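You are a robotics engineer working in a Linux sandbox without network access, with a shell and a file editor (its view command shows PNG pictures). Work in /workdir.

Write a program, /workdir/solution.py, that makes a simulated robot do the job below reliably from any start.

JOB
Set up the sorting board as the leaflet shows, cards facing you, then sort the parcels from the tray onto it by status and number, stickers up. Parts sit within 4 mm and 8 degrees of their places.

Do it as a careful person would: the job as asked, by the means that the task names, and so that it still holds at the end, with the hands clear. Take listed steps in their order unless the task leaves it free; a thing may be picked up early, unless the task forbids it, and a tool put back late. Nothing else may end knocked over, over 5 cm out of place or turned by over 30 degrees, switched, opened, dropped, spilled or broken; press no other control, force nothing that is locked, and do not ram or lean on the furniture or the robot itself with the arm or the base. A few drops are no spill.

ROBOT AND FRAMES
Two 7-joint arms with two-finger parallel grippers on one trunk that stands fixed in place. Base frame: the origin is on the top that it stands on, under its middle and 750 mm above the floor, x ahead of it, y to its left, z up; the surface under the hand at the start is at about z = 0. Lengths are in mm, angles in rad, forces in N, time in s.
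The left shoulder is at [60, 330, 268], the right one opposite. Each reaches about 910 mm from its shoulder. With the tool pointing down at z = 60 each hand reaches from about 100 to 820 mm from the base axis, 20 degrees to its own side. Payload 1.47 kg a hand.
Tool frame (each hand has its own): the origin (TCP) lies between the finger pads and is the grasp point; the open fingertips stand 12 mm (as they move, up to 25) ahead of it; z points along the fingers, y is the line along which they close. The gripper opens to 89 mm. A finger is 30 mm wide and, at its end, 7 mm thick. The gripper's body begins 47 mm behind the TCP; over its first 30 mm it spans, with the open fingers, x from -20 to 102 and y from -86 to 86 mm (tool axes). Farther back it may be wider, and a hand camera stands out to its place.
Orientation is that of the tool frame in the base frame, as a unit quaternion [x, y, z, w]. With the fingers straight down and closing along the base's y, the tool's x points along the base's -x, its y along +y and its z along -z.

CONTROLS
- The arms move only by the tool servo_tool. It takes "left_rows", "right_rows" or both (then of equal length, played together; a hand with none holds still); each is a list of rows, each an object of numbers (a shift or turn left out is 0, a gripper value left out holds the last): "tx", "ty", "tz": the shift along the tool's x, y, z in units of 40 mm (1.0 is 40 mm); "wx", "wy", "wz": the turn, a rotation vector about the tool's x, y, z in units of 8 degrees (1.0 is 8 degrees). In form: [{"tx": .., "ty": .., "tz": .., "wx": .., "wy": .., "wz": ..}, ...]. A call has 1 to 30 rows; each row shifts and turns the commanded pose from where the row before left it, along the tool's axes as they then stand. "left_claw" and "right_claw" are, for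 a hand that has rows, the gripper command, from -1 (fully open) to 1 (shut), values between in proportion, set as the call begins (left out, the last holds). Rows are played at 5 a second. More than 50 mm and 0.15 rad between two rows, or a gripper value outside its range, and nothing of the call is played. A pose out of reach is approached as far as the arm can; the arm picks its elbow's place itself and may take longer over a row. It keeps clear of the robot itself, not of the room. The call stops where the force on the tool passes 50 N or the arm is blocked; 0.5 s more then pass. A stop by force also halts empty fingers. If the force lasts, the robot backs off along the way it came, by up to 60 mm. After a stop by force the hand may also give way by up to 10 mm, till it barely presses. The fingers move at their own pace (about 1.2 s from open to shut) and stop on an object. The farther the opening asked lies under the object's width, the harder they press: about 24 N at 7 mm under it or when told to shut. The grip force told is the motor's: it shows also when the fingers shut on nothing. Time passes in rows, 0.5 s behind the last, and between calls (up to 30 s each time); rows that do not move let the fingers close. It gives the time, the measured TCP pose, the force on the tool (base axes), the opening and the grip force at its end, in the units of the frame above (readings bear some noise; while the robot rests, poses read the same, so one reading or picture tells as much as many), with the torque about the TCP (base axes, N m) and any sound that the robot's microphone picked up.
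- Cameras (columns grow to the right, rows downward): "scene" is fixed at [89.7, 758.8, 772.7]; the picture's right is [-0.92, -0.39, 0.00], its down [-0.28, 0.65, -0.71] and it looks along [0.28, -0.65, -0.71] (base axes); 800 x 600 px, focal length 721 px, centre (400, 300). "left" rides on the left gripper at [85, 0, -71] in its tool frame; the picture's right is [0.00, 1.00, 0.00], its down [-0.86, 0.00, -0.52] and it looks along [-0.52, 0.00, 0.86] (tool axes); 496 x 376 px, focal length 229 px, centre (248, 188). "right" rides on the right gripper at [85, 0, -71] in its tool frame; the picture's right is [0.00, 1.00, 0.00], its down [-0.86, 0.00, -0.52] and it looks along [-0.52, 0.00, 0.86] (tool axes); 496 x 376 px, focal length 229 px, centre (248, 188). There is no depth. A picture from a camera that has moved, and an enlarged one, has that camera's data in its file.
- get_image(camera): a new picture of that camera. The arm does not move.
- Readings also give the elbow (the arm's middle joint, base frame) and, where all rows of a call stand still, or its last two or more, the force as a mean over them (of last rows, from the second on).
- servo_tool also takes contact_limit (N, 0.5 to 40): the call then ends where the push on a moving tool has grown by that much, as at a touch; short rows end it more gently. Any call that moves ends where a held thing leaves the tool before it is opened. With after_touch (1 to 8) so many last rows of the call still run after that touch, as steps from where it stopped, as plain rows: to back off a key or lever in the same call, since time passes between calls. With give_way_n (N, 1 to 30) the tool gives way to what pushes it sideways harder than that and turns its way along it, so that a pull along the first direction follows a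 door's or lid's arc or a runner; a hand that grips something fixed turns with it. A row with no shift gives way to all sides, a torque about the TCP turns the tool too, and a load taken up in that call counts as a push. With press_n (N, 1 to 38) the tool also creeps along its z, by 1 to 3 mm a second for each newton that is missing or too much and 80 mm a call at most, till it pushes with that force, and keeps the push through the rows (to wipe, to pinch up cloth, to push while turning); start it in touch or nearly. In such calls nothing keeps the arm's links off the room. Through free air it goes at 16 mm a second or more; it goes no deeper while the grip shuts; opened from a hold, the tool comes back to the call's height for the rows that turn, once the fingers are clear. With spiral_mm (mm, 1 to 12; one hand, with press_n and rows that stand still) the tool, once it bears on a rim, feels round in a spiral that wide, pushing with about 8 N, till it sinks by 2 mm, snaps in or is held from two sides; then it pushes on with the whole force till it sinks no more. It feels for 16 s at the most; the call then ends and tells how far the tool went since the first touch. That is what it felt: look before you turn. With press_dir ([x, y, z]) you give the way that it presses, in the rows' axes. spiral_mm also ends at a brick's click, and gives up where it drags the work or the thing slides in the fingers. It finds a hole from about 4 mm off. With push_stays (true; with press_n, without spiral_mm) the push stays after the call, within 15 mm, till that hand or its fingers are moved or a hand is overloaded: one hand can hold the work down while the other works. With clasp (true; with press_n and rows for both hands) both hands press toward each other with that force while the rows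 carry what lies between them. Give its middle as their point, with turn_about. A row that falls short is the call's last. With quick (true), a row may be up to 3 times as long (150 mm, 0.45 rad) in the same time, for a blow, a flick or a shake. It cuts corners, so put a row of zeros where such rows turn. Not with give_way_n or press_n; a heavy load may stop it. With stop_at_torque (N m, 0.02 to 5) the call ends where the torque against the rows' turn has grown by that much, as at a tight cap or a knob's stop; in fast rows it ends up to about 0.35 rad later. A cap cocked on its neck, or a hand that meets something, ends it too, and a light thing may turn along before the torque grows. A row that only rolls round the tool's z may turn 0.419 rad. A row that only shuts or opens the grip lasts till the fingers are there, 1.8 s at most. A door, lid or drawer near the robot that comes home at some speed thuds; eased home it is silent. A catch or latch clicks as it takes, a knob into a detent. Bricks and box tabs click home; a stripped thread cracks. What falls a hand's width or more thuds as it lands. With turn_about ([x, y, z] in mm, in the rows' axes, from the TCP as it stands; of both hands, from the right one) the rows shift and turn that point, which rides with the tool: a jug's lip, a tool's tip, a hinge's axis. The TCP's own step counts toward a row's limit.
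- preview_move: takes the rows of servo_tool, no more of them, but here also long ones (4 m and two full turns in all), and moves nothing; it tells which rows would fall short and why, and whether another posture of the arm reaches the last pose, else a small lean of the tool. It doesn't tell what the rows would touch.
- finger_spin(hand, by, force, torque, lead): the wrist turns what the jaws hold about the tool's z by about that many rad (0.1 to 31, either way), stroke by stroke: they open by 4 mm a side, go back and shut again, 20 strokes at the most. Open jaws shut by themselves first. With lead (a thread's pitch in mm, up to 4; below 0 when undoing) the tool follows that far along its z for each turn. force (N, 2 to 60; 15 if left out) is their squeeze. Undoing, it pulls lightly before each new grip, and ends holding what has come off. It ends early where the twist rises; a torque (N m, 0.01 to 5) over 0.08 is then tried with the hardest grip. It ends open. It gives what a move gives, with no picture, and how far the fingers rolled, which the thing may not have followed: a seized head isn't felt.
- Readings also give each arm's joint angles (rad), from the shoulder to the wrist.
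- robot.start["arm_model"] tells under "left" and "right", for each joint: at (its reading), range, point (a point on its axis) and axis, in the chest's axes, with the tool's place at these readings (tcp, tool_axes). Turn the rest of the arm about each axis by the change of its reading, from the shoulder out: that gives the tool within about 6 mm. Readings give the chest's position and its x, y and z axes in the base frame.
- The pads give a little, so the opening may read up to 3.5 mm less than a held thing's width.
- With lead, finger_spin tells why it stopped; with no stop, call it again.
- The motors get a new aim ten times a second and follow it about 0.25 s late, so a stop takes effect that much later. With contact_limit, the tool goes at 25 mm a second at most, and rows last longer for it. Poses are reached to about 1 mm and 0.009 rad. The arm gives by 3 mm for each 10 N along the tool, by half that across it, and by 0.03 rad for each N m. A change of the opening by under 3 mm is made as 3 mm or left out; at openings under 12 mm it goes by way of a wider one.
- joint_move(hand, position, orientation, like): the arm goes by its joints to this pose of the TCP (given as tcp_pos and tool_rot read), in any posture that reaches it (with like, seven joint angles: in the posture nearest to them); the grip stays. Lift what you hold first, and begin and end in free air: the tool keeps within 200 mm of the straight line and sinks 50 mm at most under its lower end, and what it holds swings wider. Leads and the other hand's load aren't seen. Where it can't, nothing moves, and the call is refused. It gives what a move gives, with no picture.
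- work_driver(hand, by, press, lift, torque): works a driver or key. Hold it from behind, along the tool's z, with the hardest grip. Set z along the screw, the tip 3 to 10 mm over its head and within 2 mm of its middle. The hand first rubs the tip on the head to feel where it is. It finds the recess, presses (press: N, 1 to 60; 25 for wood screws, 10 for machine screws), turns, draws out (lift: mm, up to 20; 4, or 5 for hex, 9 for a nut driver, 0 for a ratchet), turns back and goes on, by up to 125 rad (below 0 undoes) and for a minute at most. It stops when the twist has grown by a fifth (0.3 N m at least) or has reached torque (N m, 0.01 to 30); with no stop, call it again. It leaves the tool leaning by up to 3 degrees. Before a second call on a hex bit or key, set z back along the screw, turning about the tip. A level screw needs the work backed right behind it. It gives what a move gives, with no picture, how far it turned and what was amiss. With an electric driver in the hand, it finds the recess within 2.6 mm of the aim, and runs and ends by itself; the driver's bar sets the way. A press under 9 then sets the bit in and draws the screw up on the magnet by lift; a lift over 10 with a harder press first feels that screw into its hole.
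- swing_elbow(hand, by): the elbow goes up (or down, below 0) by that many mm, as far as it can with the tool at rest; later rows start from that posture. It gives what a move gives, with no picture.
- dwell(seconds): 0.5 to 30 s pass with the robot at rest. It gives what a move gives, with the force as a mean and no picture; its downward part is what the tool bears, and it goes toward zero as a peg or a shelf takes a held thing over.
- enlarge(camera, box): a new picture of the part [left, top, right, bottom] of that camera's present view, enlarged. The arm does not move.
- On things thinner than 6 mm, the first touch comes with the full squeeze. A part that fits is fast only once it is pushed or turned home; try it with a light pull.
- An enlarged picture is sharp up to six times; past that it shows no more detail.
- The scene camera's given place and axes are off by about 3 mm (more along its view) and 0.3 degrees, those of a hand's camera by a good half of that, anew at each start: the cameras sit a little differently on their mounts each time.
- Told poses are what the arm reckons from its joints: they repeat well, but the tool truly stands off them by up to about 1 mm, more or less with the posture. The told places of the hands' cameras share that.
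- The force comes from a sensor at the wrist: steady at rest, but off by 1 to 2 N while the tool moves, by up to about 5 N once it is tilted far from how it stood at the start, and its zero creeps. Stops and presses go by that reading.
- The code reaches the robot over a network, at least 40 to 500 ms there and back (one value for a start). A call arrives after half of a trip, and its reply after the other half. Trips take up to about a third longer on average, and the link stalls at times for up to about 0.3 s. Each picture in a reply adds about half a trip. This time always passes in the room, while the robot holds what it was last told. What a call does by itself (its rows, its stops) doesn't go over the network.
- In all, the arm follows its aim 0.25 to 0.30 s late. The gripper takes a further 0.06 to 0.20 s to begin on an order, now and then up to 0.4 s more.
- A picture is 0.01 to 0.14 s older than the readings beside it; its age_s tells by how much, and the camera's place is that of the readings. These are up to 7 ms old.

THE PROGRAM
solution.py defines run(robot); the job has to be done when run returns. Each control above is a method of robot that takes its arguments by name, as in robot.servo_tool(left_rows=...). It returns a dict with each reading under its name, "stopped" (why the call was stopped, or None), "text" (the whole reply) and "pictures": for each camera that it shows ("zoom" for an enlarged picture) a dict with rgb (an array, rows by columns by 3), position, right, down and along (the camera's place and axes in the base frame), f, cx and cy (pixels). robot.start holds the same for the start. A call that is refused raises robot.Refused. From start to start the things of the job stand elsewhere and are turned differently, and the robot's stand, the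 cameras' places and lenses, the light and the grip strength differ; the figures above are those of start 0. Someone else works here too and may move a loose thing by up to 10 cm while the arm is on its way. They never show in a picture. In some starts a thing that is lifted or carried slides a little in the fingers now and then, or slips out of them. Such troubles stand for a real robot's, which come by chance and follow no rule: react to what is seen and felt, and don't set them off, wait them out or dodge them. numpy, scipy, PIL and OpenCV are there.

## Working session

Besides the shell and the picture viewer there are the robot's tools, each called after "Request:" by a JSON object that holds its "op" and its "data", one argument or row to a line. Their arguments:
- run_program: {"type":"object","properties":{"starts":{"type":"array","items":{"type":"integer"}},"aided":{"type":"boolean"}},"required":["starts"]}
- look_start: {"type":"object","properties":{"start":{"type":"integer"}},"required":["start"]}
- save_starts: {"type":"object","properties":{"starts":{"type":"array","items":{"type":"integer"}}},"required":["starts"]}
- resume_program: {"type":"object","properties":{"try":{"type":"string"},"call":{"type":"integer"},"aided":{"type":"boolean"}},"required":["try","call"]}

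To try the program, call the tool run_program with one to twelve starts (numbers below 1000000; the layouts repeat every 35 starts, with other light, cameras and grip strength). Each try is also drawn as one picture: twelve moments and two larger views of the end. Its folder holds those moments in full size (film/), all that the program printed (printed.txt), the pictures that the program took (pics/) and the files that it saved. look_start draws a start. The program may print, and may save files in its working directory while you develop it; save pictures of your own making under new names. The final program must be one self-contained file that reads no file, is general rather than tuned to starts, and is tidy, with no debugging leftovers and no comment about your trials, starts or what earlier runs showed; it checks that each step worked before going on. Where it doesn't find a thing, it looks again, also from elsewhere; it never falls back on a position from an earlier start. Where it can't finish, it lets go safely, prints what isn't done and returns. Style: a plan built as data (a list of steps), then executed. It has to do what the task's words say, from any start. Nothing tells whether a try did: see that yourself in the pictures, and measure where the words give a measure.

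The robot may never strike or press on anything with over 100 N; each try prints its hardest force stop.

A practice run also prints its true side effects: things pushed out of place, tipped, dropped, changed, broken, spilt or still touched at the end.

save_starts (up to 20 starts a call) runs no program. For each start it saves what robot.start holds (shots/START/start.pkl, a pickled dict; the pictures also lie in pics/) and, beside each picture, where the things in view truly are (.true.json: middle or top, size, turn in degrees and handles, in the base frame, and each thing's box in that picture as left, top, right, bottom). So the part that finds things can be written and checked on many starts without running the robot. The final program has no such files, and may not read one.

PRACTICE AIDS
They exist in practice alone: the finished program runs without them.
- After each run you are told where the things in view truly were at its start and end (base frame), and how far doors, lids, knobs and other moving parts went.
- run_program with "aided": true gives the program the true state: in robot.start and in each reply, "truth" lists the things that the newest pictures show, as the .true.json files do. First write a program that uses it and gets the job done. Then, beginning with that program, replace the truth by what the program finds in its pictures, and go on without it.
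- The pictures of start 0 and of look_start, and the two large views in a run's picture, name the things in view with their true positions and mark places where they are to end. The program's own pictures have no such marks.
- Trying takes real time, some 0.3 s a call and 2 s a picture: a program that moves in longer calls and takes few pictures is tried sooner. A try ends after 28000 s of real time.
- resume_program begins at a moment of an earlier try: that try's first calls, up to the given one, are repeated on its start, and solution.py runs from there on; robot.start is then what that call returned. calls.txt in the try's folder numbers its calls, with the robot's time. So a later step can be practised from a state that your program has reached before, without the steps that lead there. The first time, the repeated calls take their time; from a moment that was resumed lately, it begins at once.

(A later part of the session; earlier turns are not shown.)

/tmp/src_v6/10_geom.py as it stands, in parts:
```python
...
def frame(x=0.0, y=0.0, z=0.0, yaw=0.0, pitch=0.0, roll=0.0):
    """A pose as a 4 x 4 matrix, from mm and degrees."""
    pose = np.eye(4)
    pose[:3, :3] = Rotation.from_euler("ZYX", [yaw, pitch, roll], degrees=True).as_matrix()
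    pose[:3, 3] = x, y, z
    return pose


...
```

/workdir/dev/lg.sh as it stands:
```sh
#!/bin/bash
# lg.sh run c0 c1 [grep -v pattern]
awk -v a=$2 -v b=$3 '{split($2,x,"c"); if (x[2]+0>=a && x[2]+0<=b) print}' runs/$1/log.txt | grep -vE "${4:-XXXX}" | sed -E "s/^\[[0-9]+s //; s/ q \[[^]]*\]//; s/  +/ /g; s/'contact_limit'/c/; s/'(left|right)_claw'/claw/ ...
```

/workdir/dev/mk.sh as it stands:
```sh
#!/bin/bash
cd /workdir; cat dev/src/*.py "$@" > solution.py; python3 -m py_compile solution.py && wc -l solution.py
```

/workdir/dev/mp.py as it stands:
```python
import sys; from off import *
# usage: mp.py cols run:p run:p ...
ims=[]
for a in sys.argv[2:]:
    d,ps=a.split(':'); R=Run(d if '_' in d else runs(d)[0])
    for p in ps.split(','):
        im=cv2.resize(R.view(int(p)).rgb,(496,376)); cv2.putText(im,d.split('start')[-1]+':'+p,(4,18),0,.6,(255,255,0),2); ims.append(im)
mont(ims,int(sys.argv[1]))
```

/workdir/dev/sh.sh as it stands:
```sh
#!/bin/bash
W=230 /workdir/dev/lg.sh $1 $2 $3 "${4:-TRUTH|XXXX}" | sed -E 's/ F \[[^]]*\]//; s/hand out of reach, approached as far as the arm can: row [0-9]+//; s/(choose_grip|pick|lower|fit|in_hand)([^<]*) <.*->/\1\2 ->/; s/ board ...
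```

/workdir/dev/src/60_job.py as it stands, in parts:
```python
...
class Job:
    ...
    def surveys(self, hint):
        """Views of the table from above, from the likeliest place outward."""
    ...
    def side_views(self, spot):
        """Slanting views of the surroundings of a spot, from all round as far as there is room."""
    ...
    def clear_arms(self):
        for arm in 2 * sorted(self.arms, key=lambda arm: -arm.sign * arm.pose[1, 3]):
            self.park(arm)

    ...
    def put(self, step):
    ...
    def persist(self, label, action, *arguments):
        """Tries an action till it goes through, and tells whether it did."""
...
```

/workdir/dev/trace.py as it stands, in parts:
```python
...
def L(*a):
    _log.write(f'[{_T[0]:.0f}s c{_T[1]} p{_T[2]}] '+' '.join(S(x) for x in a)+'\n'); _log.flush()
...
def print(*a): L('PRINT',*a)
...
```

Request:
{"op": "run_program", "data": {
  "starts": [2,8,15,19,24,30],
  "aided": true
}}

```text
start 2: the program ran to its end; ended at 654 s after 400 calls; force stops 0; side effects: none; picture: runs/045_start2/film.png
truly, at the start (base frame, mm): sorting board middle [276.0, -1.0, 16.0], turned -93.0 degrees; short divider middle [313.0, -275.0, 31.0], turned -88.0 degrees; short divider middle [314.0, -309.0, 31.0], turned -88.0 degrees; short divider middle [315.0, -343.0, 31.0], turned -88.0 degrees; short divider middle [316.0, -377.0, 31.0], turned -88.0 degrees; short divider middle [318.0, -411.0, 31.0], turned -88.0 degrees; lane card middle [522.0, -379.0, 43.0], turned -88.0 degrees; lane card middle [480.0, -293.0, 43.0], turned -88.0 degrees; lane card middle [518.0, -292.0, 43.0], turned -88.0 degrees; lane card middle [484.0, -381.0, 43.0], turned -88.0 degrees; small parcel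 middle [461.0, 293.0, 25.0], turned -91.0 degrees; small parcel middle [249.0, 449.0, 22.0], turned -86.0 degrees; small parcel middle [249.0, 293.0, 28.0], turned -91.0 degrees; small parcel middle [468.0, 365.0, 25.0], turned 85.0 degrees; small parcel middle [461.0, 527.0, 21.0], turned -93.0 degrees; small parcel middle [355.0, 449.0, 27.0], turned -88.0 degrees
truly, at the end (base frame, mm): sorting board middle [276.0, -1.0, 16.0], turned -93.0 degrees; short divider middle [273.0, 200.0, 37.0], turned -93.0 degrees; short divider middle [270.0, 100.0, 37.0], turned -93.0 degrees; short divider middle [263.0, -1.0, 37.0], turned 87.0 degrees; short divider middle [258.0, -99.0, 37.0], turned -93.0 degrees; short divider middle [254.0, -200.0, 37.0], turned -93.0 degrees; lane card middle [521.0, -376.0, 43.0], turned -88.0 degrees; lane card middle [480.0, -290.0, 43.0], turned -88.0 degrees; lane card middle [518.0, -289.0, 43.0], turned -88.0 degrees; lane card middle [483.0, -378.0, 43.0], turned -88.0 degrees; small parcel middle [461.0, 293.0, 25.0], turned -91.0 degrees; small parcel middle [249.0, 449.0, 22.0], turned -86.0 degrees; small parcel middle [249.0, 293.0, 28.0], turned -91.0 degrees; small parcel middle [468.0, 365.0, 25.0], turned 85.0 degrees; small parcel middle [461.0, 527.0, 21.0], turned -93.0 degrees; small parcel middle [355.0, 449.0, 27.0], turned -88.0 degrees

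start 8: the program ran to its end; ended at 535 s after 373 calls; force stops 0; side effects: none; picture: runs/045_start8/film.png
truly, at the start (base frame, mm): sorting board middle [348.0, 8.0, 16.0], turned -88.0 degrees; short divider middle [321.0, -278.0, 31.0], turned -87.0 degrees; short divider middle [322.0, -312.0, 31.0], turned -87.0 degrees; short divider middle [324.0, -346.0, 31.0], turned -87.0 degrees; short divider middle [326.0, -380.0, 31.0], turned -87.0 degrees; short divider middle [327.0, -414.0, 31.0], turned -87.0 degrees; lane card middle [531.0, -381.0, 43.0], turned -87.0 degrees; lane card middle [489.0, -294.0, 43.0], turned -87.0 degrees; lane card middle [527.0, -293.0, 43.0], turned -87.0 degrees; lane card middle [493.0, -382.0, 43.0], turned -87.0 degrees; small parcel middle [461.0, 293.0, 25.0], turned -91.0 degrees; small parcel middle [249.0, 449.0, 22.0], turned -86.0 degrees; small parcel middle [249.0, 293.0, 28.0], turned -91.0 degrees; small parcel middle [461.0, 371.0, 25.0], turned -94.0 degrees; small parcel middle [461.0, 527.0, 21.0], turned -93.0 degrees; small parcel middle [355.0, 449.0, 27.0], turned -88.0 degrees
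truly, at the end (base frame, mm): sorting board middle [348.0, 8.0, 16.0], turned -88.0 degrees; short divider middle [329.0, 208.0, 37.0], turned -88.0 degrees; short divider middle [332.0, 108.0, 37.0], turned 92.0 degrees; short divider middle [335.0, 8.0, 37.0], turned -88.0 degrees; short divider middle [338.0, -92.0, 37.0], turned -88.0 degrees; short divider middle [342.0, -192.0, 37.0], turned -88.0 degrees; lane card middle [531.0, -380.0, 43.0], turned -87.0 degrees; lane card middle [489.0, -294.0, 43.0], turned -87.0 degrees; lane card middle [527.0, -292.0, 43.0], turned -87.0 degrees; lane card middle [493.0, -381.0, 43.0], turned -87.0 degrees; small parcel middle [461.0, 293.0, 25.0], turned -91.0 degrees; small parcel middle [249.0, 449.0, 22.0], turned -86.0 degrees; small parcel middle [249.0, 293.0, 28.0], turned -91.0 degrees; small parcel middle [461.0, 371.0, 25.0], turned -94.0 degrees; small parcel middle [461.0, 527.0, 21.0], turned -93.0 degrees; small parcel middle [355.0, 449.0, 27.0], turned -88.0 degrees

start 15: the program ran to its end; ended at 1046 s after 809 calls; force stops 0; side effects: none; picture: runs/045_start15/film.png
truly, at the start (base frame, mm): sorting board middle [369.0, -94.0, 16.0], turned -90.0 degrees; short divider middle [299.0, -364.0, 31.0], turned -89.0 degrees; short divider middle [299.0, -398.0, 31.0], turned -89.0 degrees; short divider middle [300.0, -432.0, 31.0], turned -89.0 degrees; short divider middle [301.0, -466.0, 31.0], turned -89.0 degrees; short divider middle [302.0, -500.0, 31.0], turned -89.0 degrees; lane card middle [506.0, -472.0, 43.0], turned -89.0 degrees; lane card middle [466.0, -385.0, 43.0], turned -89.0 degrees; lane card middle [504.0, -384.0, 43.0], turned -89.0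 degrees; lane card middle [468.0, -472.0, 43.0], turned -89.0 degrees; small parcel middle [461.0, 193.0, 25.0], turned -91.0 degrees; small parcel middle [249.0, 349.0, 22.0], turned -86.0 degrees; small parcel middle [249.0, 193.0, 28.0], turned -91.0 degrees; small parcel middle [461.0, 271.0, 25.0], turned -94.0 degrees; small parcel middle [461.0, 427.0, 21.0], turned -93.0 degrees; small parcel middle [355.0, 349.0, 27.0], turned -88.0 degrees
truly, at the end (base frame, mm): sorting board middle [369.0, -94.0, 16.0], turned -90.0 degrees; short divider middle [356.0, 106.0, 37.0], turned -90.0 degrees; short divider middle [356.0, 7.0, 37.0], turned -90.0 degrees; short divider middle [356.0, -93.0, 37.0], turned -90.0 degrees; short divider middle [356.0, -193.0, 37.0], turned -90.0 degrees; short divider middle [356.0, -293.0, 37.0], turned -90.0 degrees; lane card middle [470.0, -56.0, 54.0], turned 0.0 degrees; lane card middle [466.0, -384.0, 43.0], turned -89.0 degrees; lane card middle [504.0, -383.0, 43.0], turned -89.0 degrees; lane card middle [468.0, -472.0, 43.0], turned -89.0 degrees; small parcel middle [461.0, 193.0, 25.0], turned -91.0 degrees; small parcel middle [249.0, 349.0, 22.0], turned -86.0 degrees; small parcel middle [249.0, 193.0, 28.0], turned -91.0 degrees; small parcel middle [461.0, 271.0, 25.0], turned -94.0 degrees; small parcel middle [461.0, 427.0, 21.0], turned -93.0 degrees; small parcel middle [355.0, 349.0, 27.0], turned -88.0 degrees

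start 19: the program ran to its end; ended at 1014 s after 847 calls; force stops 0; side effects: none; picture: runs/045_start19/film.png
truly, at the start (base frame, mm): sorting board middle [319.0, -91.0, 16.0], turned -93.0 degrees; short divider middle [278.0, -376.0, 31.0], turned -87.0 degrees; short divider middle [280.0, -409.0, 31.0], turned -87.0 degrees; short divider middle [281.0, -443.0, 31.0], turned -87.0 degrees; short divider middle [283.0, -477.0, 31.0], turned -87.0 degrees; short divider middle [284.0, -511.0, 31.0], turned -87.0 degrees; lane card middle [488.0, -478.0, 43.0], turned -87.0 degrees; lane card middle [446.0, -392.0, 43.0], turned -87.0 degrees; lane card middle [484.0, -390.0, 43.0], turned -87.0 degrees; lane card middle [450.0, -480.0, 43.0], turned -87.0 degrees; small parcel middle [461.0, 193.0, 25.0], turned -91.0 degrees; small parcel middle [249.0, 349.0, 22.0], turned -86.0 degrees; small parcel middle [249.0, 193.0, 28.0], turned -91.0 degrees; small parcel middle [461.0, 271.0, 25.0], turned -94.0 degrees; small parcel middle [461.0, 427.0, 21.0], turned -93.0 degrees; small parcel middle [355.0, 349.0, 27.0], turned -88.0 degrees
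truly, at the end (base frame, mm): sorting board middle [319.0, -91.0, 16.0], turned -93.0 degrees; short divider middle [318.0, 109.0, 37.0], turned -93.0 degrees; short divider middle [312.0, 9.0, 37.0], turned -93.0 degrees; short divider middle [307.0, -91.0, 37.0], turned -93.0 degrees; short divider middle [301.0, -191.0, 37.0], turned -93.0 degrees; short divider middle [295.0, -290.0, 37.0], turned -94.0 degrees; lane card middle [457.0, -224.0, 61.0], turned -94.0 degrees; lane card middle [446.0, -392.0, 43.0], turned -87.0 degrees; lane card middle [484.0, -390.0, 43.0], turned -87.0 degrees; lane card middle [450.0, -480.0, 43.0], turned -87.0 degrees; small parcel middle [461.0, 193.0, 25.0], turned -91.0 degrees; small parcel middle [249.0, 349.0, 22.0], turned -86.0 degrees; small parcel middle [249.0, 193.0, 28.0], turned -91.0 degrees; small parcel middle [461.0, 271.0, 25.0], turned -94.0 degrees; small parcel middle [461.0, 427.0, 21.0], turned -93.0 degrees; small parcel middle [355.0, 349.0, 27.0], turned -88.0 degrees

start 24: the program ran to its end; ended at 526 s after 288 calls; force stops 0; side effects: none; picture: runs/045_start24/film.png
truly, at the start (base frame, mm): sorting board middle [335.0, -194.0, 16.0], turned -92.0 degrees; short divider middle [271.0, -475.0, 31.0], turned -85.0 degrees; short divider middle [274.0, -508.0, 31.0], turned -85.0 degrees; short divider middle [276.0, -542.0, 31.0], turned -85.0 degrees; short divider middle [279.0, -576.0, 31.0], turned -85.0 degrees; short divider middle [282.0, -610.0, 31.0], turned -85.0 degrees; lane card middle [485.0, -568.0, 43.0], turned -85.0 degrees; lane card middle [439.0, -484.0, 43.0], turned -85.0 degrees; lane card middle [477.0, -481.0, 43.0], turned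 -85.0 degrees; lane card middle [447.0, -572.0, 43.0], turned -85.0 degrees; small parcel middle [461.0, 93.0, 25.0], turned -91.0 degrees; small parcel middle [249.0, 249.0, 22.0], turned -86.0 degrees; small parcel middle [249.0, 93.0, 28.0], turned -91.0 degrees; small parcel middle [461.0, 171.0, 25.0], turned -94.0 degrees; small parcel middle [461.0, 327.0, 21.0], turned -93.0 degrees; small parcel middle [355.0, 249.0, 27.0], turned -88.0 degrees
truly, at the end (base frame, mm): sorting board middle [335.0, -194.0, 16.0], turned -92.0 degrees; short divider middle [282.0, -440.0, 17.0], turned -85.0 degrees; short divider middle [274.0, -509.0, 31.0], turned -85.0 degrees; short divider middle [277.0, -543.0, 31.0], turned -85.0 degrees; short divider middle [280.0, -577.0, 31.0], turned -85.0 degrees; short divider middle [282.0, -610.0, 31.0], turned -85.0 degrees; lane card middle [485.0, -569.0, 43.0], turned -85.0 degrees; lane card middle [439.0, -484.0, 43.0], turned -85.0 degrees; lane card middle [477.0, -481.0, 43.0], turned -85.0 degrees; lane card middle [447.0, -572.0, 43.0], turned -85.0 degrees; small parcel middle [461.0, 93.0, 25.0], turned -91.0 degrees; small parcel middle [249.0, 249.0, 22.0], turned -86.0 degrees; small parcel middle [249.0, 93.0, 28.0], turned -91.0 degrees; small parcel middle [461.0, 171.0, 25.0], turned -94.0 degrees; small parcel middle [461.0, 327.0, 21.0], turned -93.0 degrees; small parcel middle [355.0, 249.0, 27.0], turned -88.0 degrees

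start 30: the program ran to its end; ended at 1233 s after 994 calls; force stops 0; side effects: none; picture: runs/045_start30/film.png
truly, at the start (base frame, mm): sorting board middle [364.0, -94.0, 16.0], turned -88.0 degrees; short divider middle [298.0, -366.0, 31.0], turned -87.0 degrees; short divider middle [300.0, -400.0, 31.0], turned -87.0 degrees; short divider middle [302.0, -434.0, 31.0], turned -87.0 degrees; short divider middle [304.0, -468.0, 31.0], turned -87.0 degrees; short divider middle [306.0, -502.0, 31.0], turned -87.0 degrees; lane card middle [509.0, -466.0, 43.0], turned -87.0 degrees; lane card middle [466.0, -381.0, 43.0], turned -87.0 degrees; lane card middle [504.0, -379.0, 43.0], turned -87.0 degrees; lane card middle [471.0, -469.0, 43.0], turned -87.0 degrees; small parcel middle [461.0, 193.0, 25.0], turned -91.0 degrees; small parcel middle [249.0, 349.0, 22.0], turned -86.0 degrees; small parcel middle [249.0, 193.0, 28.0], turned -91.0 degrees; small parcel middle [461.0, 271.0, 25.0], turned -94.0 degrees; small parcel middle [461.0, 427.0, 21.0], turned -93.0 degrees; small parcel middle [355.0, 349.0, 27.0], turned -88.0 degrees
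truly, at the end (base frame, mm): sorting board middle [364.0, -94.0, 16.0], turned -88.0 degrees; short divider middle [345.0, 105.0, 37.0], turned -88.0 degrees; short divider middle [348.0, 6.0, 37.0], turned -88.0 degrees; short divider middle [350.0, -94.0, 37.0], turned -88.0 degrees; short divider middle [353.0, -194.0, 37.0], turned -88.0 degrees; short divider middle [357.0, -294.0, 37.0], turned -88.0 degrees; lane card middle [476.0, -142.0, 66.0], turned -88.0 degrees; lane card middle [466.0, -378.0, 43.0], turned -87.0 degrees; lane card middle [504.0, -376.0, 43.0], turned -87.0 degrees; lane card middle [471.0, -465.0, 43.0], turned -87.0 degrees; small parcel middle [461.0, 193.0, 25.0], turned -91.0 degrees; small parcel middle [249.0, 349.0, 22.0], turned -86.0 degrees; small parcel middle [249.0, 193.0, 28.0], turned -91.0 degrees; small parcel middle [461.0, 271.0, 25.0], turned -94.0 degrees; small parcel middle [461.0, 427.0, 21.0], turned -93.0 degrees; small parcel middle [355.0, 349.0, 27.0], turned -88.0 degrees
```

```bash
cd /workdir; for s in 15 19 30 24; do grep -E "PRINT| find |DROP|TRUTH (lane|short)|CRASH" runs/045_start$s/log.txt | grep -v skip | awk '/DROP/{on=1} !on{next} /TRUTH/{t=$0;next}{if(t)print t; t="";print}' | head -14 | cut -c1-160; echo; done
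```

```text
[334s c204 p68] DROP yellow card
[336s c205 p68] PRINT yellow card: dropped on purpose
[437s c291 p129] PRINT yellow card: no yellow card is to be seen
[536s c373 p187] PRINT yellow card: no yellow card is to be seen
[647s c461 p249] PRINT yellow card: no yellow card is to be seen
[749s c546 p310] PRINT yellow card: no yellow card is to be seen
[848s c632 p372] PRINT yellow card: no yellow card is to be seen
[947s c723 p439] PRINT yellow card: no yellow card is to be seen
[1042s c809 p501] PRINT yellow card: no yellow card is to be seen
[1042s c809 p501] PRINT FAILED yellow card

[311s c200 p66] DROP yellow card
[313s c201 p66] PRINT yellow card: dropped on purpose
[419s c300 p135] PRINT yellow card: no yellow card is to be seen
[521s c390 p199] PRINT yellow card: no yellow card is to be seen
[617s c477 p262] PRINT yellow card: no yellow card is to be seen
[718s c570 p327] PRINT yellow card: no yellow card is to be seen
[810s c659 p390] PRINT yellow card: no yellow card is to be seen
[911s c749 p452] PRINT yellow card: no yellow card is to be seen
[1013s c847 p520] PRINT yellow card: no yellow card is to be seen
[1013s c847 p520] PRINT FAILED yellow card

[593s c365 p96] DROP yellow card
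[595s c366 p96] PRINT yellow card: dropped on purpose
[692s c459 p162] PRINT yellow card: no yellow card is to be seen
[792s c562 p237] PRINT yellow card: no yellow card is to be seen
[886s c652 p301] PRINT yellow card: no yellow card is to be seen
[973s c743 p366] PRINT yellow card: no yellow card is to be seen
[1072s c841 p436] PRINT yellow card: no yellow card is to be seen
[1125s c896 p476]    find  yellow card -> (yellow card, <604.8 -254.1 103.6 -89.7 -0.0 0.0>)
[1130s c899 p477] PRINT yellow card: the yellow card isn't where it was
[1232s c994 p544] PRINT yellow card: no yellow card is to be seen
[1232s c994 p544] PRINT FAILED yellow card

[93s c65 p20] DROP divider 1
[95s c66 p20] PRINT divider 1: dropped on purpose
[102s c75 p26]    find  divider -> (fallen divider, <283.7 -438.1 24.2 3.5 -2.9 -35.7>)
[153s c96 p30] PRINT divider 1: the fallen divider lay where it couldn't be gripped
[162s c106 p36]    find  divider -> (fallen divider, <283.9 -438.9 21.8 3.2 -2.0 -35.0>)
[212s c127 p40] PRINT divider 1: the fallen divider lay where it couldn't be gripped
[221s c137 p46]    find  divider -> (fallen divider, <283.8 -438.7 21.6 3.3 -2.0 -34.7>)
[274s c158 p50] PRINT divider 1: the fallen divider lay where it couldn't be gripped
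[283s c168 p56]    find  divider -> (fallen divider, <283.6 -438.8 22.9 3.3 -2.3 -34.9>)
[339s c189 p60] PRINT divider 1: the fallen divider lay where it couldn't be gripped
[348s c199 p66]    find  divider -> (fallen divider, <283.6 -438.9 23.0 3.3 -2.6 -35.0>)
[403s c220 p70] PRINT divider 1: the fallen divider lay where it couldn't be gripped
[412s c230 p76]    find  divider -> (fallen divider, <283.8 -438.9 22.9 3.3 -2.4 -35.0>)
[460s c250 p80] PRINT divider 1: the fallen divider lay where it couldn't be gripped
```

```bash
cd /workdir/dev; python3 mp.py 4 045_start15:72 045_start19:70 045_start30:100 045_start24:24,26;  cd ..; for s in 15 19 30; do grep "TRUTH lane" runs/045_start$s/log.txt | tail -1; done; W=170 dev/sh.sh 045_start24 75 96; ls runs | awk -F_ '{print $1}' | uniq -c | tr '\n' ' '; grep -l "MODE Card" runs/*/log.txt | while read f; do echo $f $(grep -c DROP $f) $(grep -E "FAILED|PRINT Done" $f | cut -d']' -f2); done
```

```text
[334s c204 p68]    TRUTH lane card 470.0 -56.0 54.0 0.0 90 80.0 5.0 70.0
[311s c200 p66]    TRUTH lane card 457.0 -224.0 61.0 -94.0 22 80.0 5.0 70.0
[593s c365 p96]    TRUTH lane card 476.0 -142.0 66.0 -88.0 36 80.0 5.0 70.0
c75 p26] bfit -> <285 -444.9 -29.8 3 -0.1 0> [ 4 0 13 28] [ 4 0 13 28]
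c75 p26] bfit -> <283.7 -438.1 24.2 3.5 -2.9 -35.7> [ 4 3 28 28] [ 4 3 28 28]
c75 p26] find divider -> (fallen divider, <283.7 -438.1 24.2 3.5 -2.9 -35.7>)
c75 p26] >> stand_up fallen divider <283.7 -438.1 24.2 3.5 -2.9 -35.7>
c76 p26] . j r 0 <221.6 -437.9 387.8 -0.3 -16.1 0.2> w 88.40 0
c78 p28] choose_grip fallen divider -> (10.04, left, <-53 0 15.1 180 0 0>, 180)
c79 p28] . j r 0 <350.8 -449.8 359.9 0.1 -0.1 0.2> w 88.40 0
c79 p28] >> make_room fallen divider <283.7 -438.1 24.2 3.5 -2.9 -35.7> <-53 0 15.1 180 0 0>
c79 p28] REFUSED joint_move it found no way there; nothing moved
c80 p28] . s l 1 <350.1 367 376.3 0 0 0.1> w 88.80 0
c81 p28] . s l 21 <264 -301.3 375.4 0.3 -25.5 -0.3> w 88.80 0 left  (row 16: the arm is stretched; short by 10 mm and 0 rad)
c84 p30] . s l 1 {claw: 0.51} <264.4 -301.4 375.7 0.5 -25.5 -0.5> w 21.60 0
c85 p30] . s l 27 <274 -372.8 244.6 -96.4 -11.5 0> w 21.60 0 left  (row 14: the arm is stretched; short by 6 mm and 0.07 rad)
c86 p30] . s l 13 <273.7 -373.2 242.3 -98 -11.6 0> w 21.60 0 left  (row 1: the arm is stretched; short by 10 mm and 0.087 rad)
c87 p30] . s l 30 {c: 6} <274.6 -373.5 236.7 -99.9 -11.2 0> w 21.60 0 left  (row 2: the arm is stretched; short by 5 mm and 0.035 rad)
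c88 p30] . s l 11 {c: 6} <274.7 -374 231 -102.4 -11 0.7> w 21.60 0 left  (row 2: the arm is stretched; short by 5 mm and 0.035 rad)
c89 p30] . s l 30 {c: 4} <274.8 -378.3 193.5 -116 -10 1.6> w 21.60 0
c90 p30] . s l 30 {c: 4} <273.2 -378.4 175.2 -122.8 -9.4 1.9> w 21.60 0 left  (row 15: the arm is stretched; short by 3 mm and 0.017 rad)
c91 p30] . s l 30 {c: 4} <273.8 -379.9 155 -130.8 -8.2 3> w 21.60 0 left  (row 17: the arm is stretched; short by 3 mm and 0.017 rad)
c92 p30] . s l 30 {c: 4} <275.4 -381.7 136.5 -138.2 -6.9 4.1> w 21.60 0 left  (row 16: the arm is stretched; short by 3 mm and 0.017 rad)
c93 p30] . s l 15 {c: 4} <277.1 -382.9 122.6 -143.8 -5.7 4.8> w 21.60 0 left  (row 12: the arm is stretched; short by 3 mm and 0.017 rad)
c93 p30] lower -> 74.41
c94 p30] . s l 1 {claw: 0.29} <277.1 -382.8 122.5 -143.8 -5.7 4.8> w 31.60 0
c95 p30] . s l 1 <276.1 -381.2 134.6 -143.8 -5.7 4.8> w 31.60 0
c96 p30] . s l 1 {claw: -1} <276.3 -381.1 135 -143.8 -5.7 4.9> w 88.80 0
c96 p30] PRINT divider 1: the fallen divider lay where it couldn't be gripped
c96 p30] >> put divider 1
      1 002       1 004       1 005       1 006       1 007       8 008       6 009       1 010       1 011       6 012      12 013       1 014      12 015      12 016       1 017      12 018       1 019       1 020       1 021       1 022       1 023       1 024       1 025       1 026       8 027       3 028       1 029       1 030       1 031       1 032       1 033       1 034       1 035       1 036       1 037       6 038      12 039       1 040      12 041       6 042       4 043       4 044       6 045 runs/027_start117/log.txt 0 PRINT FAILED divider 3
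runs/027_start121/log.txt 1 PRINT FAILED yellow card
runs/027_start122/log.txt 1 PRINT FAILED yellow card
runs/027_start123/log.txt 1 PRINT FAILED yellow card
runs/045_start15/log.txt 1 PRINT FAILED yellow card
runs/045_start19/log.txt 1 PRINT FAILED yellow card
runs/045_start30/log.txt 1 PRINT FAILED yellow card
```

View /workdir/dev/a.png

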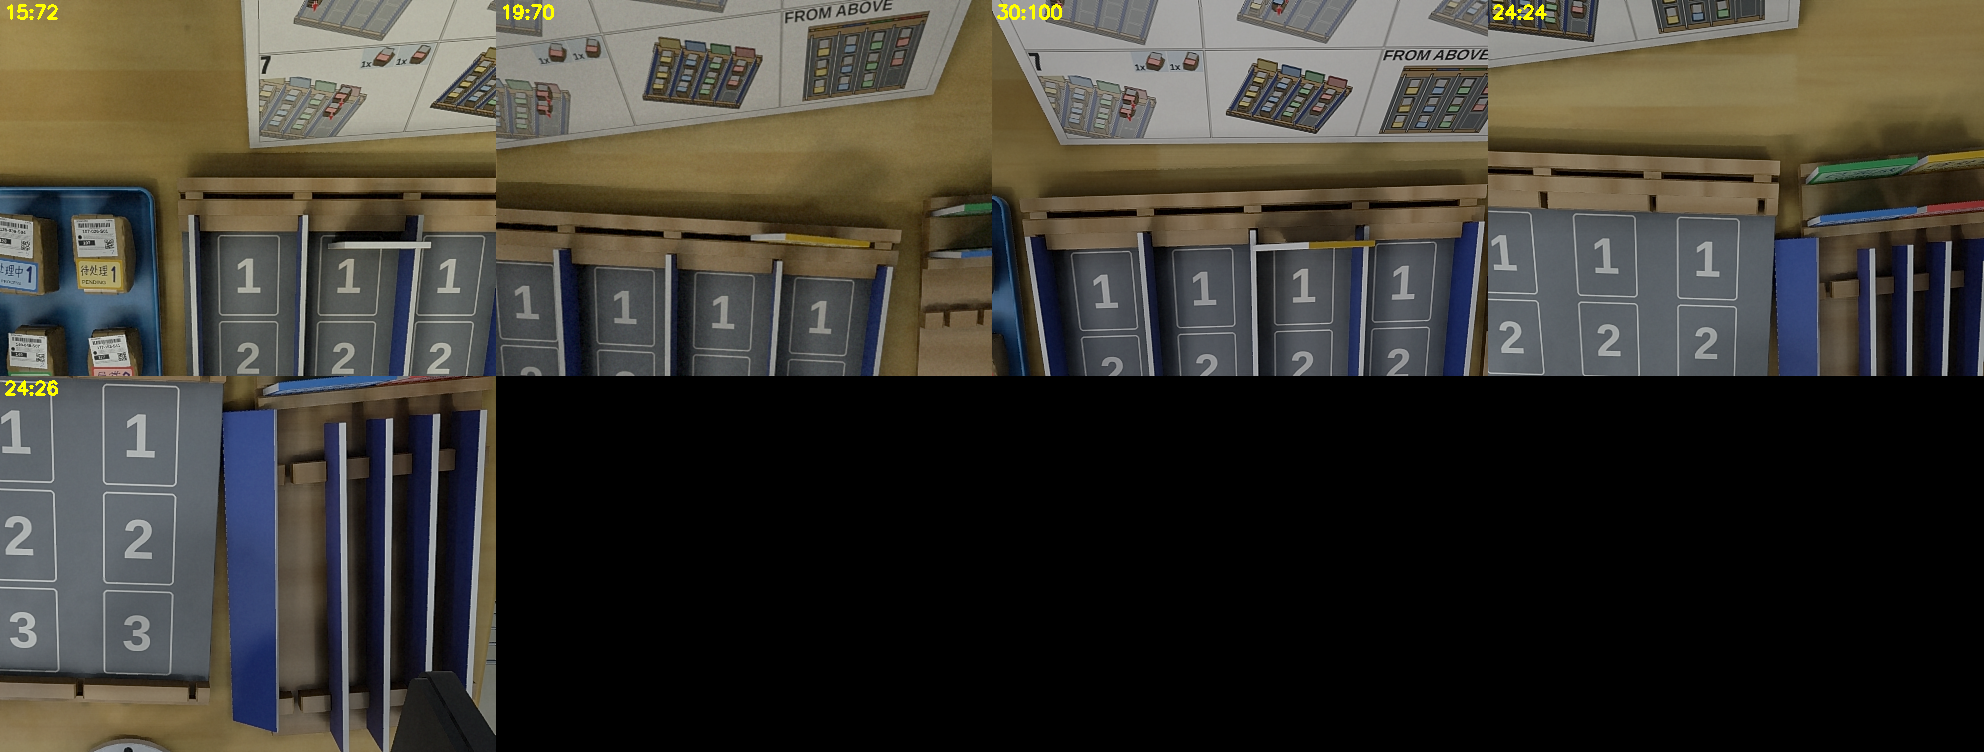

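```bash
cd /workdir; cat dev/slips.py; python3 dev/slips.py 2>&1 | grep -v parcel | cut -c1-220 | head -40
```

```text
import sys,glob,re
for f in sorted(glob.glob(f'runs/{sys.argv[1]}_start*/log.txt')):
    L=open(f).read().split('\n')
    for i,l in enumerate(L):
        if '. s ' in l and 'held thing left' in l:
            c=re.search(r' c(\d+) ',l)[1]
            pick=[k for k in L[:i] if ' pick ' in k][-1]
            T=[' '.join(k.split('TRUTH')[1].replace('.0','').split()[1:7]) for k in L[i:i+12] if 'TRUTH' in k and int(re.search(r' c(\d+) ',k)[1])<=int(c)+2]
            print(f.split('/')[1][9:],'c'+c,'pick c'+re.search(r' c(\d+) ',pick)[1],re.search(r'pick +([^<]+)',pick)[1],'from',' '.join(pick.split('->')[1].split()[:2]),'hand',' '.join(re.search('<(.*?)>',l)[1].split()[:4]),re.search(r'row \d+',l)[0],'thud'*('thud' in l),T[-3:])
Traceback (most recent call last):
  File "/workdir/dev/slips.py", line 2, in <module>
    for f in sorted(glob.glob(f'runs/{sys.argv[1]}_start*/log.txt')):
                                      ~~~~~~~~^^^
IndexError: list index out of range
```

```bash
cd /workdir; for r in 008 009 012 013 015 016 018 028 038 039 041; do echo "# $r $(ls -d runs/${r}_* | wc -l) runs; card picks $(cat runs/${r}_*/log.txt 2>/dev/null| grep -cE ' pick +\w+ card')"; python3 dev/slips.py $r 2>/dev/null | grep -vE "c[0-9]+ \w+ parcel" | cut -c1-220; done
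```

```text
# 008 8 runs; card picks 0
# 009 6 runs; card picks 0
# 012 6 runs; card picks 21
# 013 12 runs; card picks 44
1 c178 pick c177 divider  from <350.9 -404.9 hand 409.6 -404.3 140.6 0.5 row 5  ['card 555 -292 43 -90 0', 'card 555 -380 43 -90 0', 'divider 353 -405 31 -90 0']
11 c142 pick c140 divider  from <325.2 -335.2 hand 376.4 -321.0 140.7 6.8 row 1  []
14 c120 pick c118 divider  from <279.8 -522.7 hand 350.9 -233.2 142.1 -26.2 row 20 thud ['divider 293 -230 37 42 0']
14 c194 pick c193 divider  from <279.1 -589.8 hand 221.4 -588.6 141.1 179.3 row 5  ['divider 275 -591 31 -91 0']
14 c295 pick c294 green card  from <486.0 -481.7 hand 486.8 -483.1 168.9 -90.6 row 5  []
29 c258 pick c257 green card  from <501.7 -293.0 hand 501.1 -292.9 167.4 88.5 row 5  ['card 503 -288 43 -91 1', 'card 502 -288 43 -91 0']
4 c183 pick c181 divider  from <327.2 -365.2 hand 394.4 -235.5 141.5 0.5 row 5 thud ['divider 331 -312 45 -90 0']
7 c64 pick c62 divider  from <263.9 -473.3 hand 373.4 -52.5 139.0 0.5 row 15  ['divider 305 -107 24 1 90']
7 c142 pick c140 divider  from <267.8 -539.5 hand 344.0 -383.1 141.4 2.3 row 6 thud ['divider 276 -465 45 -87 1', 'divider 276 -464 45 -87 0']
# 015 12 runs; card picks 40
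12 c61 pick c60 divider  from <314.2 -279.6 hand 368.0 -279.1 141.0 0.8 row 5  ['divider 320 -277 31 -89 7']
14 c131 pick c129 divider  from <280.3 -523.6 hand 302.9 -340.2 141.2 -83.8 row 13  ['divider 299 -329 37 -15 0']
# 016 12 runs; card picks 48
41 c62 pick c60 divider  from <328.9 -275.2 hand 374.0 -261.8 141.1 6.4 row 1  ['divider 344 -272 39 -84 4']
# 018 12 runs; card picks 48
114 c153 pick c152 divider  from <350.4 -380.8 hand 403.1 -379.3 141.4 1.9 row 5  ['divider 351 -380 31 -88 1', 'divider 351 -379 31 -88 0']
# 028 3 runs; card picks 0
# 038 6 runs; card picks 0
127 c144 pick c139 divider  from <349.0 15.6 hand 347.5 -27.8 171.0 -57.9 row 19 thud ['divider 340 31 16 1 90']
132 c198 pick c197 divider  from <292.6 -278.9 hand 345.4 -278.1 131.8 1.1 row 5  ['divider 293 -279 31 -89 1']
132 c312 pick c311 divider  from <304.6 -212.7 hand 357.5 -212.2 136.7 0.3 row 5  ['card 459 -234 43 -89 0', 'card 460 -322 43 -89 0', 'divider 306 -212 31 -90 0']
# 039 12 runs; card picks 50
143 c170 pick c168 divider  from <343.8 -402.1 hand 396.0 -393.2 140.7 2.7 row 1  []
169 c228 pick c227 blue card  from <465.1 -295.6 hand 464.9 -294.9 167.9 89.4 row 5  []
# 041 12 runs; card picks 49
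170 c62 pick c60 divider  from <298.7 -366.4 hand 372.1 -153.5 141.3 2.6 row 11  []
170 c147 pick c145 divider  from <302.7 -434.1 hand 384.7 -225.2 139.6 2.1 row 12  []
182 c63 pick c62 divider  from <264.9 -474.6 hand 316.9 -471.4 131.2 3.3 row 5  []
186 c314 pick c313 red card  from <493.3 -365.0 hand 494.7 -363.9 147.2 -84.9 row 5  []
```

```bash
cd /workdir; cat > dev/coll.py <<'E'

def _exec(self):
    _rng[0]=np.random.default_rng(int(self.left.camera.rgb.sum())+SEED); _kind[0]=Card
    self.clear_arms()
    for arm in self.arms: self.persist('cal',self.calibrate,arm)
    for step in self.plan[:5]: self.persist(step.label,self.put,step)
    for step in self.plan[5:9]:
        try: self.put(step)
        except Trouble as t:
            print(t)
            if 'purpose' in str(t):
                near=self.last_seen[step]; L('VIEWS',step,frame(*near),self.board)
                for v in chain(islice(self.surveys(near),1),self.side_views(near)): L('VIEW',*self.arm.balance)
Job.execute=_exec
SEED=3
E
dev/mk.sh dev/trace.py dev/drop.py dev/coll.py
```

```text
1677 solution.py
```

Request:
{"op": "run_program", "data": {
  "starts": [15,19,30,3,11],
  "aided": true
}}

```text
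start 15: the program ran to its end; ended at 511 s after 326 calls; force stops 0; side effects: none; picture: runs/046_start15/film.png
truly, at the start (base frame, mm): sorting board middle [369.0, -94.0, 16.0], turned -90.0 degrees; short divider middle [299.0, -364.0, 31.0], turned -89.0 degrees; short divider middle [299.0, -398.0, 31.0], turned -89.0 degrees; short divider middle [300.0, -432.0, 31.0], turned -89.0 degrees; short divider middle [301.0, -466.0, 31.0], turned -89.0 degrees; short divider middle [302.0, -500.0, 31.0], turned -89.0 degrees; lane card middle [506.0, -472.0, 43.0], turned -89.0 degrees; lane card middle [466.0, -385.0, 43.0], turned -89.0 degrees; lane card middle [504.0, -384.0, 43.0], turned -89.0 degrees; lane card middle [468.0, -472.0, 43.0], turned -89.0 degrees; small parcel middle [461.0, 193.0, 25.0], turned -91.0 degrees; small parcel middle [249.0, 349.0, 22.0], turned -86.0 degrees; small parcel middle [249.0, 193.0, 28.0], turned -91.0 degrees; small parcel middle [461.0, 271.0, 25.0], turned -94.0 degrees; small parcel middle [461.0, 427.0, 21.0], turned -93.0 degrees; small parcel middle [355.0, 349.0, 27.0], turned -88.0 degrees
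truly, at the end (base frame, mm): sorting board middle [369.0, -94.0, 16.0], turned -90.0 degrees; short divider middle [356.0, 106.0, 37.0], turned -90.0 degrees; short divider middle [355.0, 6.0, 37.0], turned -90.0 degrees; short divider middle [356.0, -92.0, 37.0], turned -90.0 degrees; short divider middle [356.0, -193.0, 37.0], turned -90.0 degrees; short divider middle [356.0, -293.0, 37.0], turned -90.0 degrees; lane card middle [467.0, 5.0, 94.0], turned -90.0 degrees; lane card middle [467.0, -140.0, 66.0], turned -91.0 degrees; lane card middle [542.0, -359.0, 15.0], turned -89.0 degrees; lane card middle [465.0, -231.0, 54.0], turned 179.0 degrees; small parcel middle [461.0, 193.0, 25.0], turned -91.0 degrees; small parcel middle [249.0, 349.0, 22.0], turned -86.0 degrees; small parcel middle [249.0, 193.0, 28.0], turned -91.0 degrees; small parcel middle [461.0, 271.0, 25.0], turned -94.0 degrees; small parcel middle [461.0, 427.0, 21.0], turned -93.0 degrees; small parcel middle [355.0, 349.0, 27.0], turned -88.0 degrees

start 19: the program ran to its end; ended at 473 s after 322 calls; force stops 0; side effects: none; picture: runs/046_start19/film.png
truly, at the start (base frame, mm): sorting board middle [319.0, -91.0, 16.0], turned -93.0 degrees; short divider middle [278.0, -376.0, 31.0], turned -87.0 degrees; short divider middle [280.0, -409.0, 31.0], turned -87.0 degrees; short divider middle [281.0, -443.0, 31.0], turned -87.0 degrees; short divider middle [283.0, -477.0, 31.0], turned -87.0 degrees; short divider middle [284.0, -511.0, 31.0], turned -87.0 degrees; lane card middle [488.0, -478.0, 43.0], turned -87.0 degrees; lane card middle [446.0, -392.0, 43.0], turned -87.0 degrees; lane card middle [484.0, -390.0, 43.0], turned -87.0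 degrees; lane card middle [450.0, -480.0, 43.0], turned -87.0 degrees; small parcel middle [461.0, 193.0, 25.0], turned -91.0 degrees; small parcel middle [249.0, 349.0, 22.0], turned -86.0 degrees; small parcel middle [249.0, 193.0, 28.0], turned -91.0 degrees; small parcel middle [461.0, 271.0, 25.0], turned -94.0 degrees; small parcel middle [461.0, 427.0, 21.0], turned -93.0 degrees; small parcel middle [355.0, 349.0, 27.0], turned -88.0 degrees
truly, at the end (base frame, mm): sorting board middle [319.0, -91.0, 16.0], turned -93.0 degrees; short divider middle [317.0, 109.0, 37.0], turned -93.0 degrees; short divider middle [312.0, 9.0, 37.0], turned -93.0 degrees; short divider middle [306.0, -91.0, 37.0], turned -93.0 degrees; short divider middle [302.0, -191.0, 37.0], turned -93.0 degrees; short divider middle [295.0, -291.0, 37.0], turned -93.0 degrees; lane card middle [431.0, 65.0, 54.0], turned -4.0 degrees; lane card middle [422.0, -142.0, 49.0], turned -91.0 degrees; lane card middle [455.0, -266.0, 59.0], turned -92.0 degrees; lane card middle [438.0, -417.0, 57.0], turned -88.0 degrees; small parcel middle [461.0, 193.0, 25.0], turned -91.0 degrees; small parcel middle [249.0, 349.0, 22.0], turned -86.0 degrees; small parcel middle [249.0, 193.0, 28.0], turned -91.0 degrees; small parcel middle [461.0, 271.0, 25.0], turned -94.0 degrees; small parcel middle [461.0, 427.0, 21.0], turned -93.0 degrees; small parcel middle [355.0, 349.0, 27.0], turned -88.0 degrees

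start 30: the program ran to its end; ended at 575 s after 390 calls; force stops 0; side effects: none; picture: runs/046_start30/film.png
truly, at the start (base frame, mm): sorting board middle [364.0, -94.0, 16.0], turned -88.0 degrees; short divider middle [298.0, -366.0, 31.0], turned -87.0 degrees; short divider middle [300.0, -400.0, 31.0], turned -87.0 degrees; short divider middle [302.0, -434.0, 31.0], turned -87.0 degrees; short divider middle [304.0, -468.0, 31.0], turned -87.0 degrees; short divider middle [306.0, -502.0, 31.0], turned -87.0 degrees; lane card middle [509.0, -466.0, 43.0], turned -87.0 degrees; lane card middle [466.0, -381.0, 43.0], turned -87.0 degrees; lane card middle [504.0, -379.0, 43.0], turned -87.0 degrees; lane card middle [471.0, -469.0, 43.0], turned -87.0 degrees; small parcel middle [461.0, 193.0, 25.0], turned -91.0 degrees; small parcel middle [249.0, 349.0, 22.0], turned -86.0 degrees; small parcel middle [249.0, 193.0, 28.0], turned -91.0 degrees; small parcel middle [461.0, 271.0, 25.0], turned -94.0 degrees; small parcel middle [461.0, 427.0, 21.0], turned -93.0 degrees; small parcel middle [355.0, 349.0, 27.0], turned -88.0 degrees
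truly, at the end (base frame, mm): sorting board middle [364.0, -94.0, 16.0], turned -88.0 degrees; short divider middle [344.0, 106.0, 37.0], turned -88.0 degrees; short divider middle [346.0, 6.0, 37.0], turned -88.0 degrees; short divider middle [351.0, -94.0, 37.0], turned -88.0 degrees; short divider middle [353.0, -193.0, 37.0], turned -88.0 degrees; short divider middle [355.0, -294.0, 37.0], turned -88.0 degrees; lane card middle [476.0, -151.0, 54.0], turned -179.0 degrees; lane card middle [459.0, -358.0, 48.0], turned 3.0 degrees; lane card middle [479.0, -243.0, 66.0], turned -88.0 degrees; lane card middle [465.0, -398.0, 56.0], turned -87.0 degrees; small parcel middle [461.0, 193.0, 25.0], turned -91.0 degrees; small parcel middle [249.0, 349.0, 22.0], turned -86.0 degrees; small parcel middle [249.0, 193.0, 28.0], turned -91.0 degrees; small parcel middle [461.0, 271.0, 25.0], turned -94.0 degrees; small parcel middle [461.0, 427.0, 21.0], turned -93.0 degrees; small parcel middle [355.0, 349.0, 27.0], turned -88.0 degrees

start 3: the program ran to its end; ended at 490 s after 319 calls; force stops 0; side effects: none; picture: runs/046_start3/film.png
truly, at the start (base frame, mm): sorting board middle [317.0, 1.0, 16.0], turned -89.0 degrees; short divider middle [337.0, -264.0, 31.0], turned -88.0 degrees; short divider middle [339.0, -298.0, 31.0], turned -88.0 degrees; short divider middle [340.0, -332.0, 31.0], turned -88.0 degrees; short divider middle [342.0, -365.0, 31.0], turned -88.0 degrees; short divider middle [343.0, -399.0, 31.0], turned -88.0 degrees; lane card middle [547.0, -367.0, 43.0], turned -88.0 degrees; lane card middle [505.0, -281.0, 43.0], turned -88.0 degrees; lane card middle [543.0, -279.0, 43.0], turned -88.0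 degrees; lane card middle [509.0, -368.0, 43.0], turned -88.0 degrees; small parcel middle [461.0, 293.0, 25.0], turned -91.0 degrees; small parcel middle [249.0, 449.0, 22.0], turned -86.0 degrees; small parcel middle [249.0, 293.0, 28.0], turned -91.0 degrees; small parcel middle [461.0, 371.0, 25.0], turned -94.0 degrees; small parcel middle [461.0, 527.0, 21.0], turned -93.0 degrees; small parcel middle [355.0, 449.0, 27.0], turned -88.0 degrees
truly, at the end (base frame, mm): sorting board middle [317.0, 1.0, 16.0], turned -89.0 degrees; short divider middle [301.0, 202.0, 37.0], turned -89.0 degrees; short divider middle [303.0, 101.0, 37.0], turned -89.0 degrees; short divider middle [305.0, 1.0, 37.0], turned -89.0 degrees; short divider middle [307.0, -98.0, 37.0], turned -89.0 degrees; short divider middle [308.0, -199.0, 37.0], turned -89.0 degrees; lane card middle [425.0, 42.0, 54.0], turned -179.0 degrees; lane card middle [528.0, -186.0, 3.0], turned -89.0 degrees; lane card middle [366.0, -47.0, 17.0], turned -163.0 degrees; lane card middle [466.0, -263.0, 43.0], turned -89.0 degrees; small parcel middle [461.0, 293.0, 25.0], turned -91.0 degrees; small parcel middle [249.0, 449.0, 22.0], turned -86.0 degrees; small parcel middle [249.0, 293.0, 28.0], turned -91.0 degrees; small parcel middle [461.0, 371.0, 25.0], turned -94.0 degrees; small parcel middle [461.0, 527.0, 21.0], turned -93.0 degrees; small parcel middle [355.0, 449.0, 27.0], turned -88.0 degrees

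start 11: the program ran to its end; ended at 536 s after 388 calls; force stops 0; side effects: none; picture: runs/046_start11/film.png
truly, at the start (base frame, mm): sorting board middle [285.0, -5.0, 16.0], turned 2.0 degrees; short divider middle [320.0, -268.0, 31.0], turned -85.0 degrees; short divider middle [323.0, -302.0, 31.0], turned -85.0 degrees; short divider middle [326.0, -336.0, 31.0], turned -85.0 degrees; short divider middle [328.0, -370.0, 31.0], turned -85.0 degrees; short divider middle [331.0, -403.0, 31.0], turned -85.0 degrees; lane card middle [534.0, -363.0, 43.0], turned -85.0 degrees; lane card middle [488.0, -278.0, 43.0], turned -85.0 degrees; lane card middle [526.0, -275.0, 43.0], turned -85.0 degrees; lane card middle [496.0, -366.0, 43.0], turned -85.0 degrees; small parcel middle [461.0, 293.0, 25.0], turned -91.0 degrees; small parcel middle [249.0, 449.0, 22.0], turned -86.0 degrees; small parcel middle [249.0, 293.0, 28.0], turned -91.0 degrees; small parcel middle [461.0, 371.0, 25.0], turned -94.0 degrees; small parcel middle [461.0, 527.0, 21.0], turned -93.0 degrees; small parcel middle [355.0, 449.0, 27.0], turned -88.0 degrees
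truly, at the end (base frame, mm): sorting board middle [285.0, -5.0, 16.0], turned 2.0 degrees; short divider middle [86.0, -26.0, 37.0], turned 2.0 degrees; short divider middle [186.0, -23.0, 37.0], turned 2.0 degrees; short divider middle [284.0, -17.0, 37.0], turned 2.0 degrees; short divider middle [386.0, -14.0, 37.0], turned 2.0 degrees; short divider middle [485.0, -10.0, 37.0], turned 2.0 degrees; lane card middle [338.0, -216.0, 7.0], turned -2.0 degrees; lane card middle [338.0, -97.0, 36.0], turned -142.0 degrees; lane card middle [438.0, -83.0, 17.0], turned -70.0 degrees; lane card middle [437.0, -26.0, 66.0], turned -23.0 degrees; small parcel middle [461.0, 293.0, 25.0], turned -91.0 degrees; small parcel middle [249.0, 449.0, 22.0], turned -86.0 degrees; small parcel middle [249.0, 293.0, 28.0], turned -91.0 degrees; small parcel middle [461.0, 371.0, 25.0], turned -94.0 degrees; small parcel middle [461.0, 527.0, 21.0], turned -93.0 degrees; small parcel middle [355.0, 449.0, 27.0], turned -88.0 degrees
```

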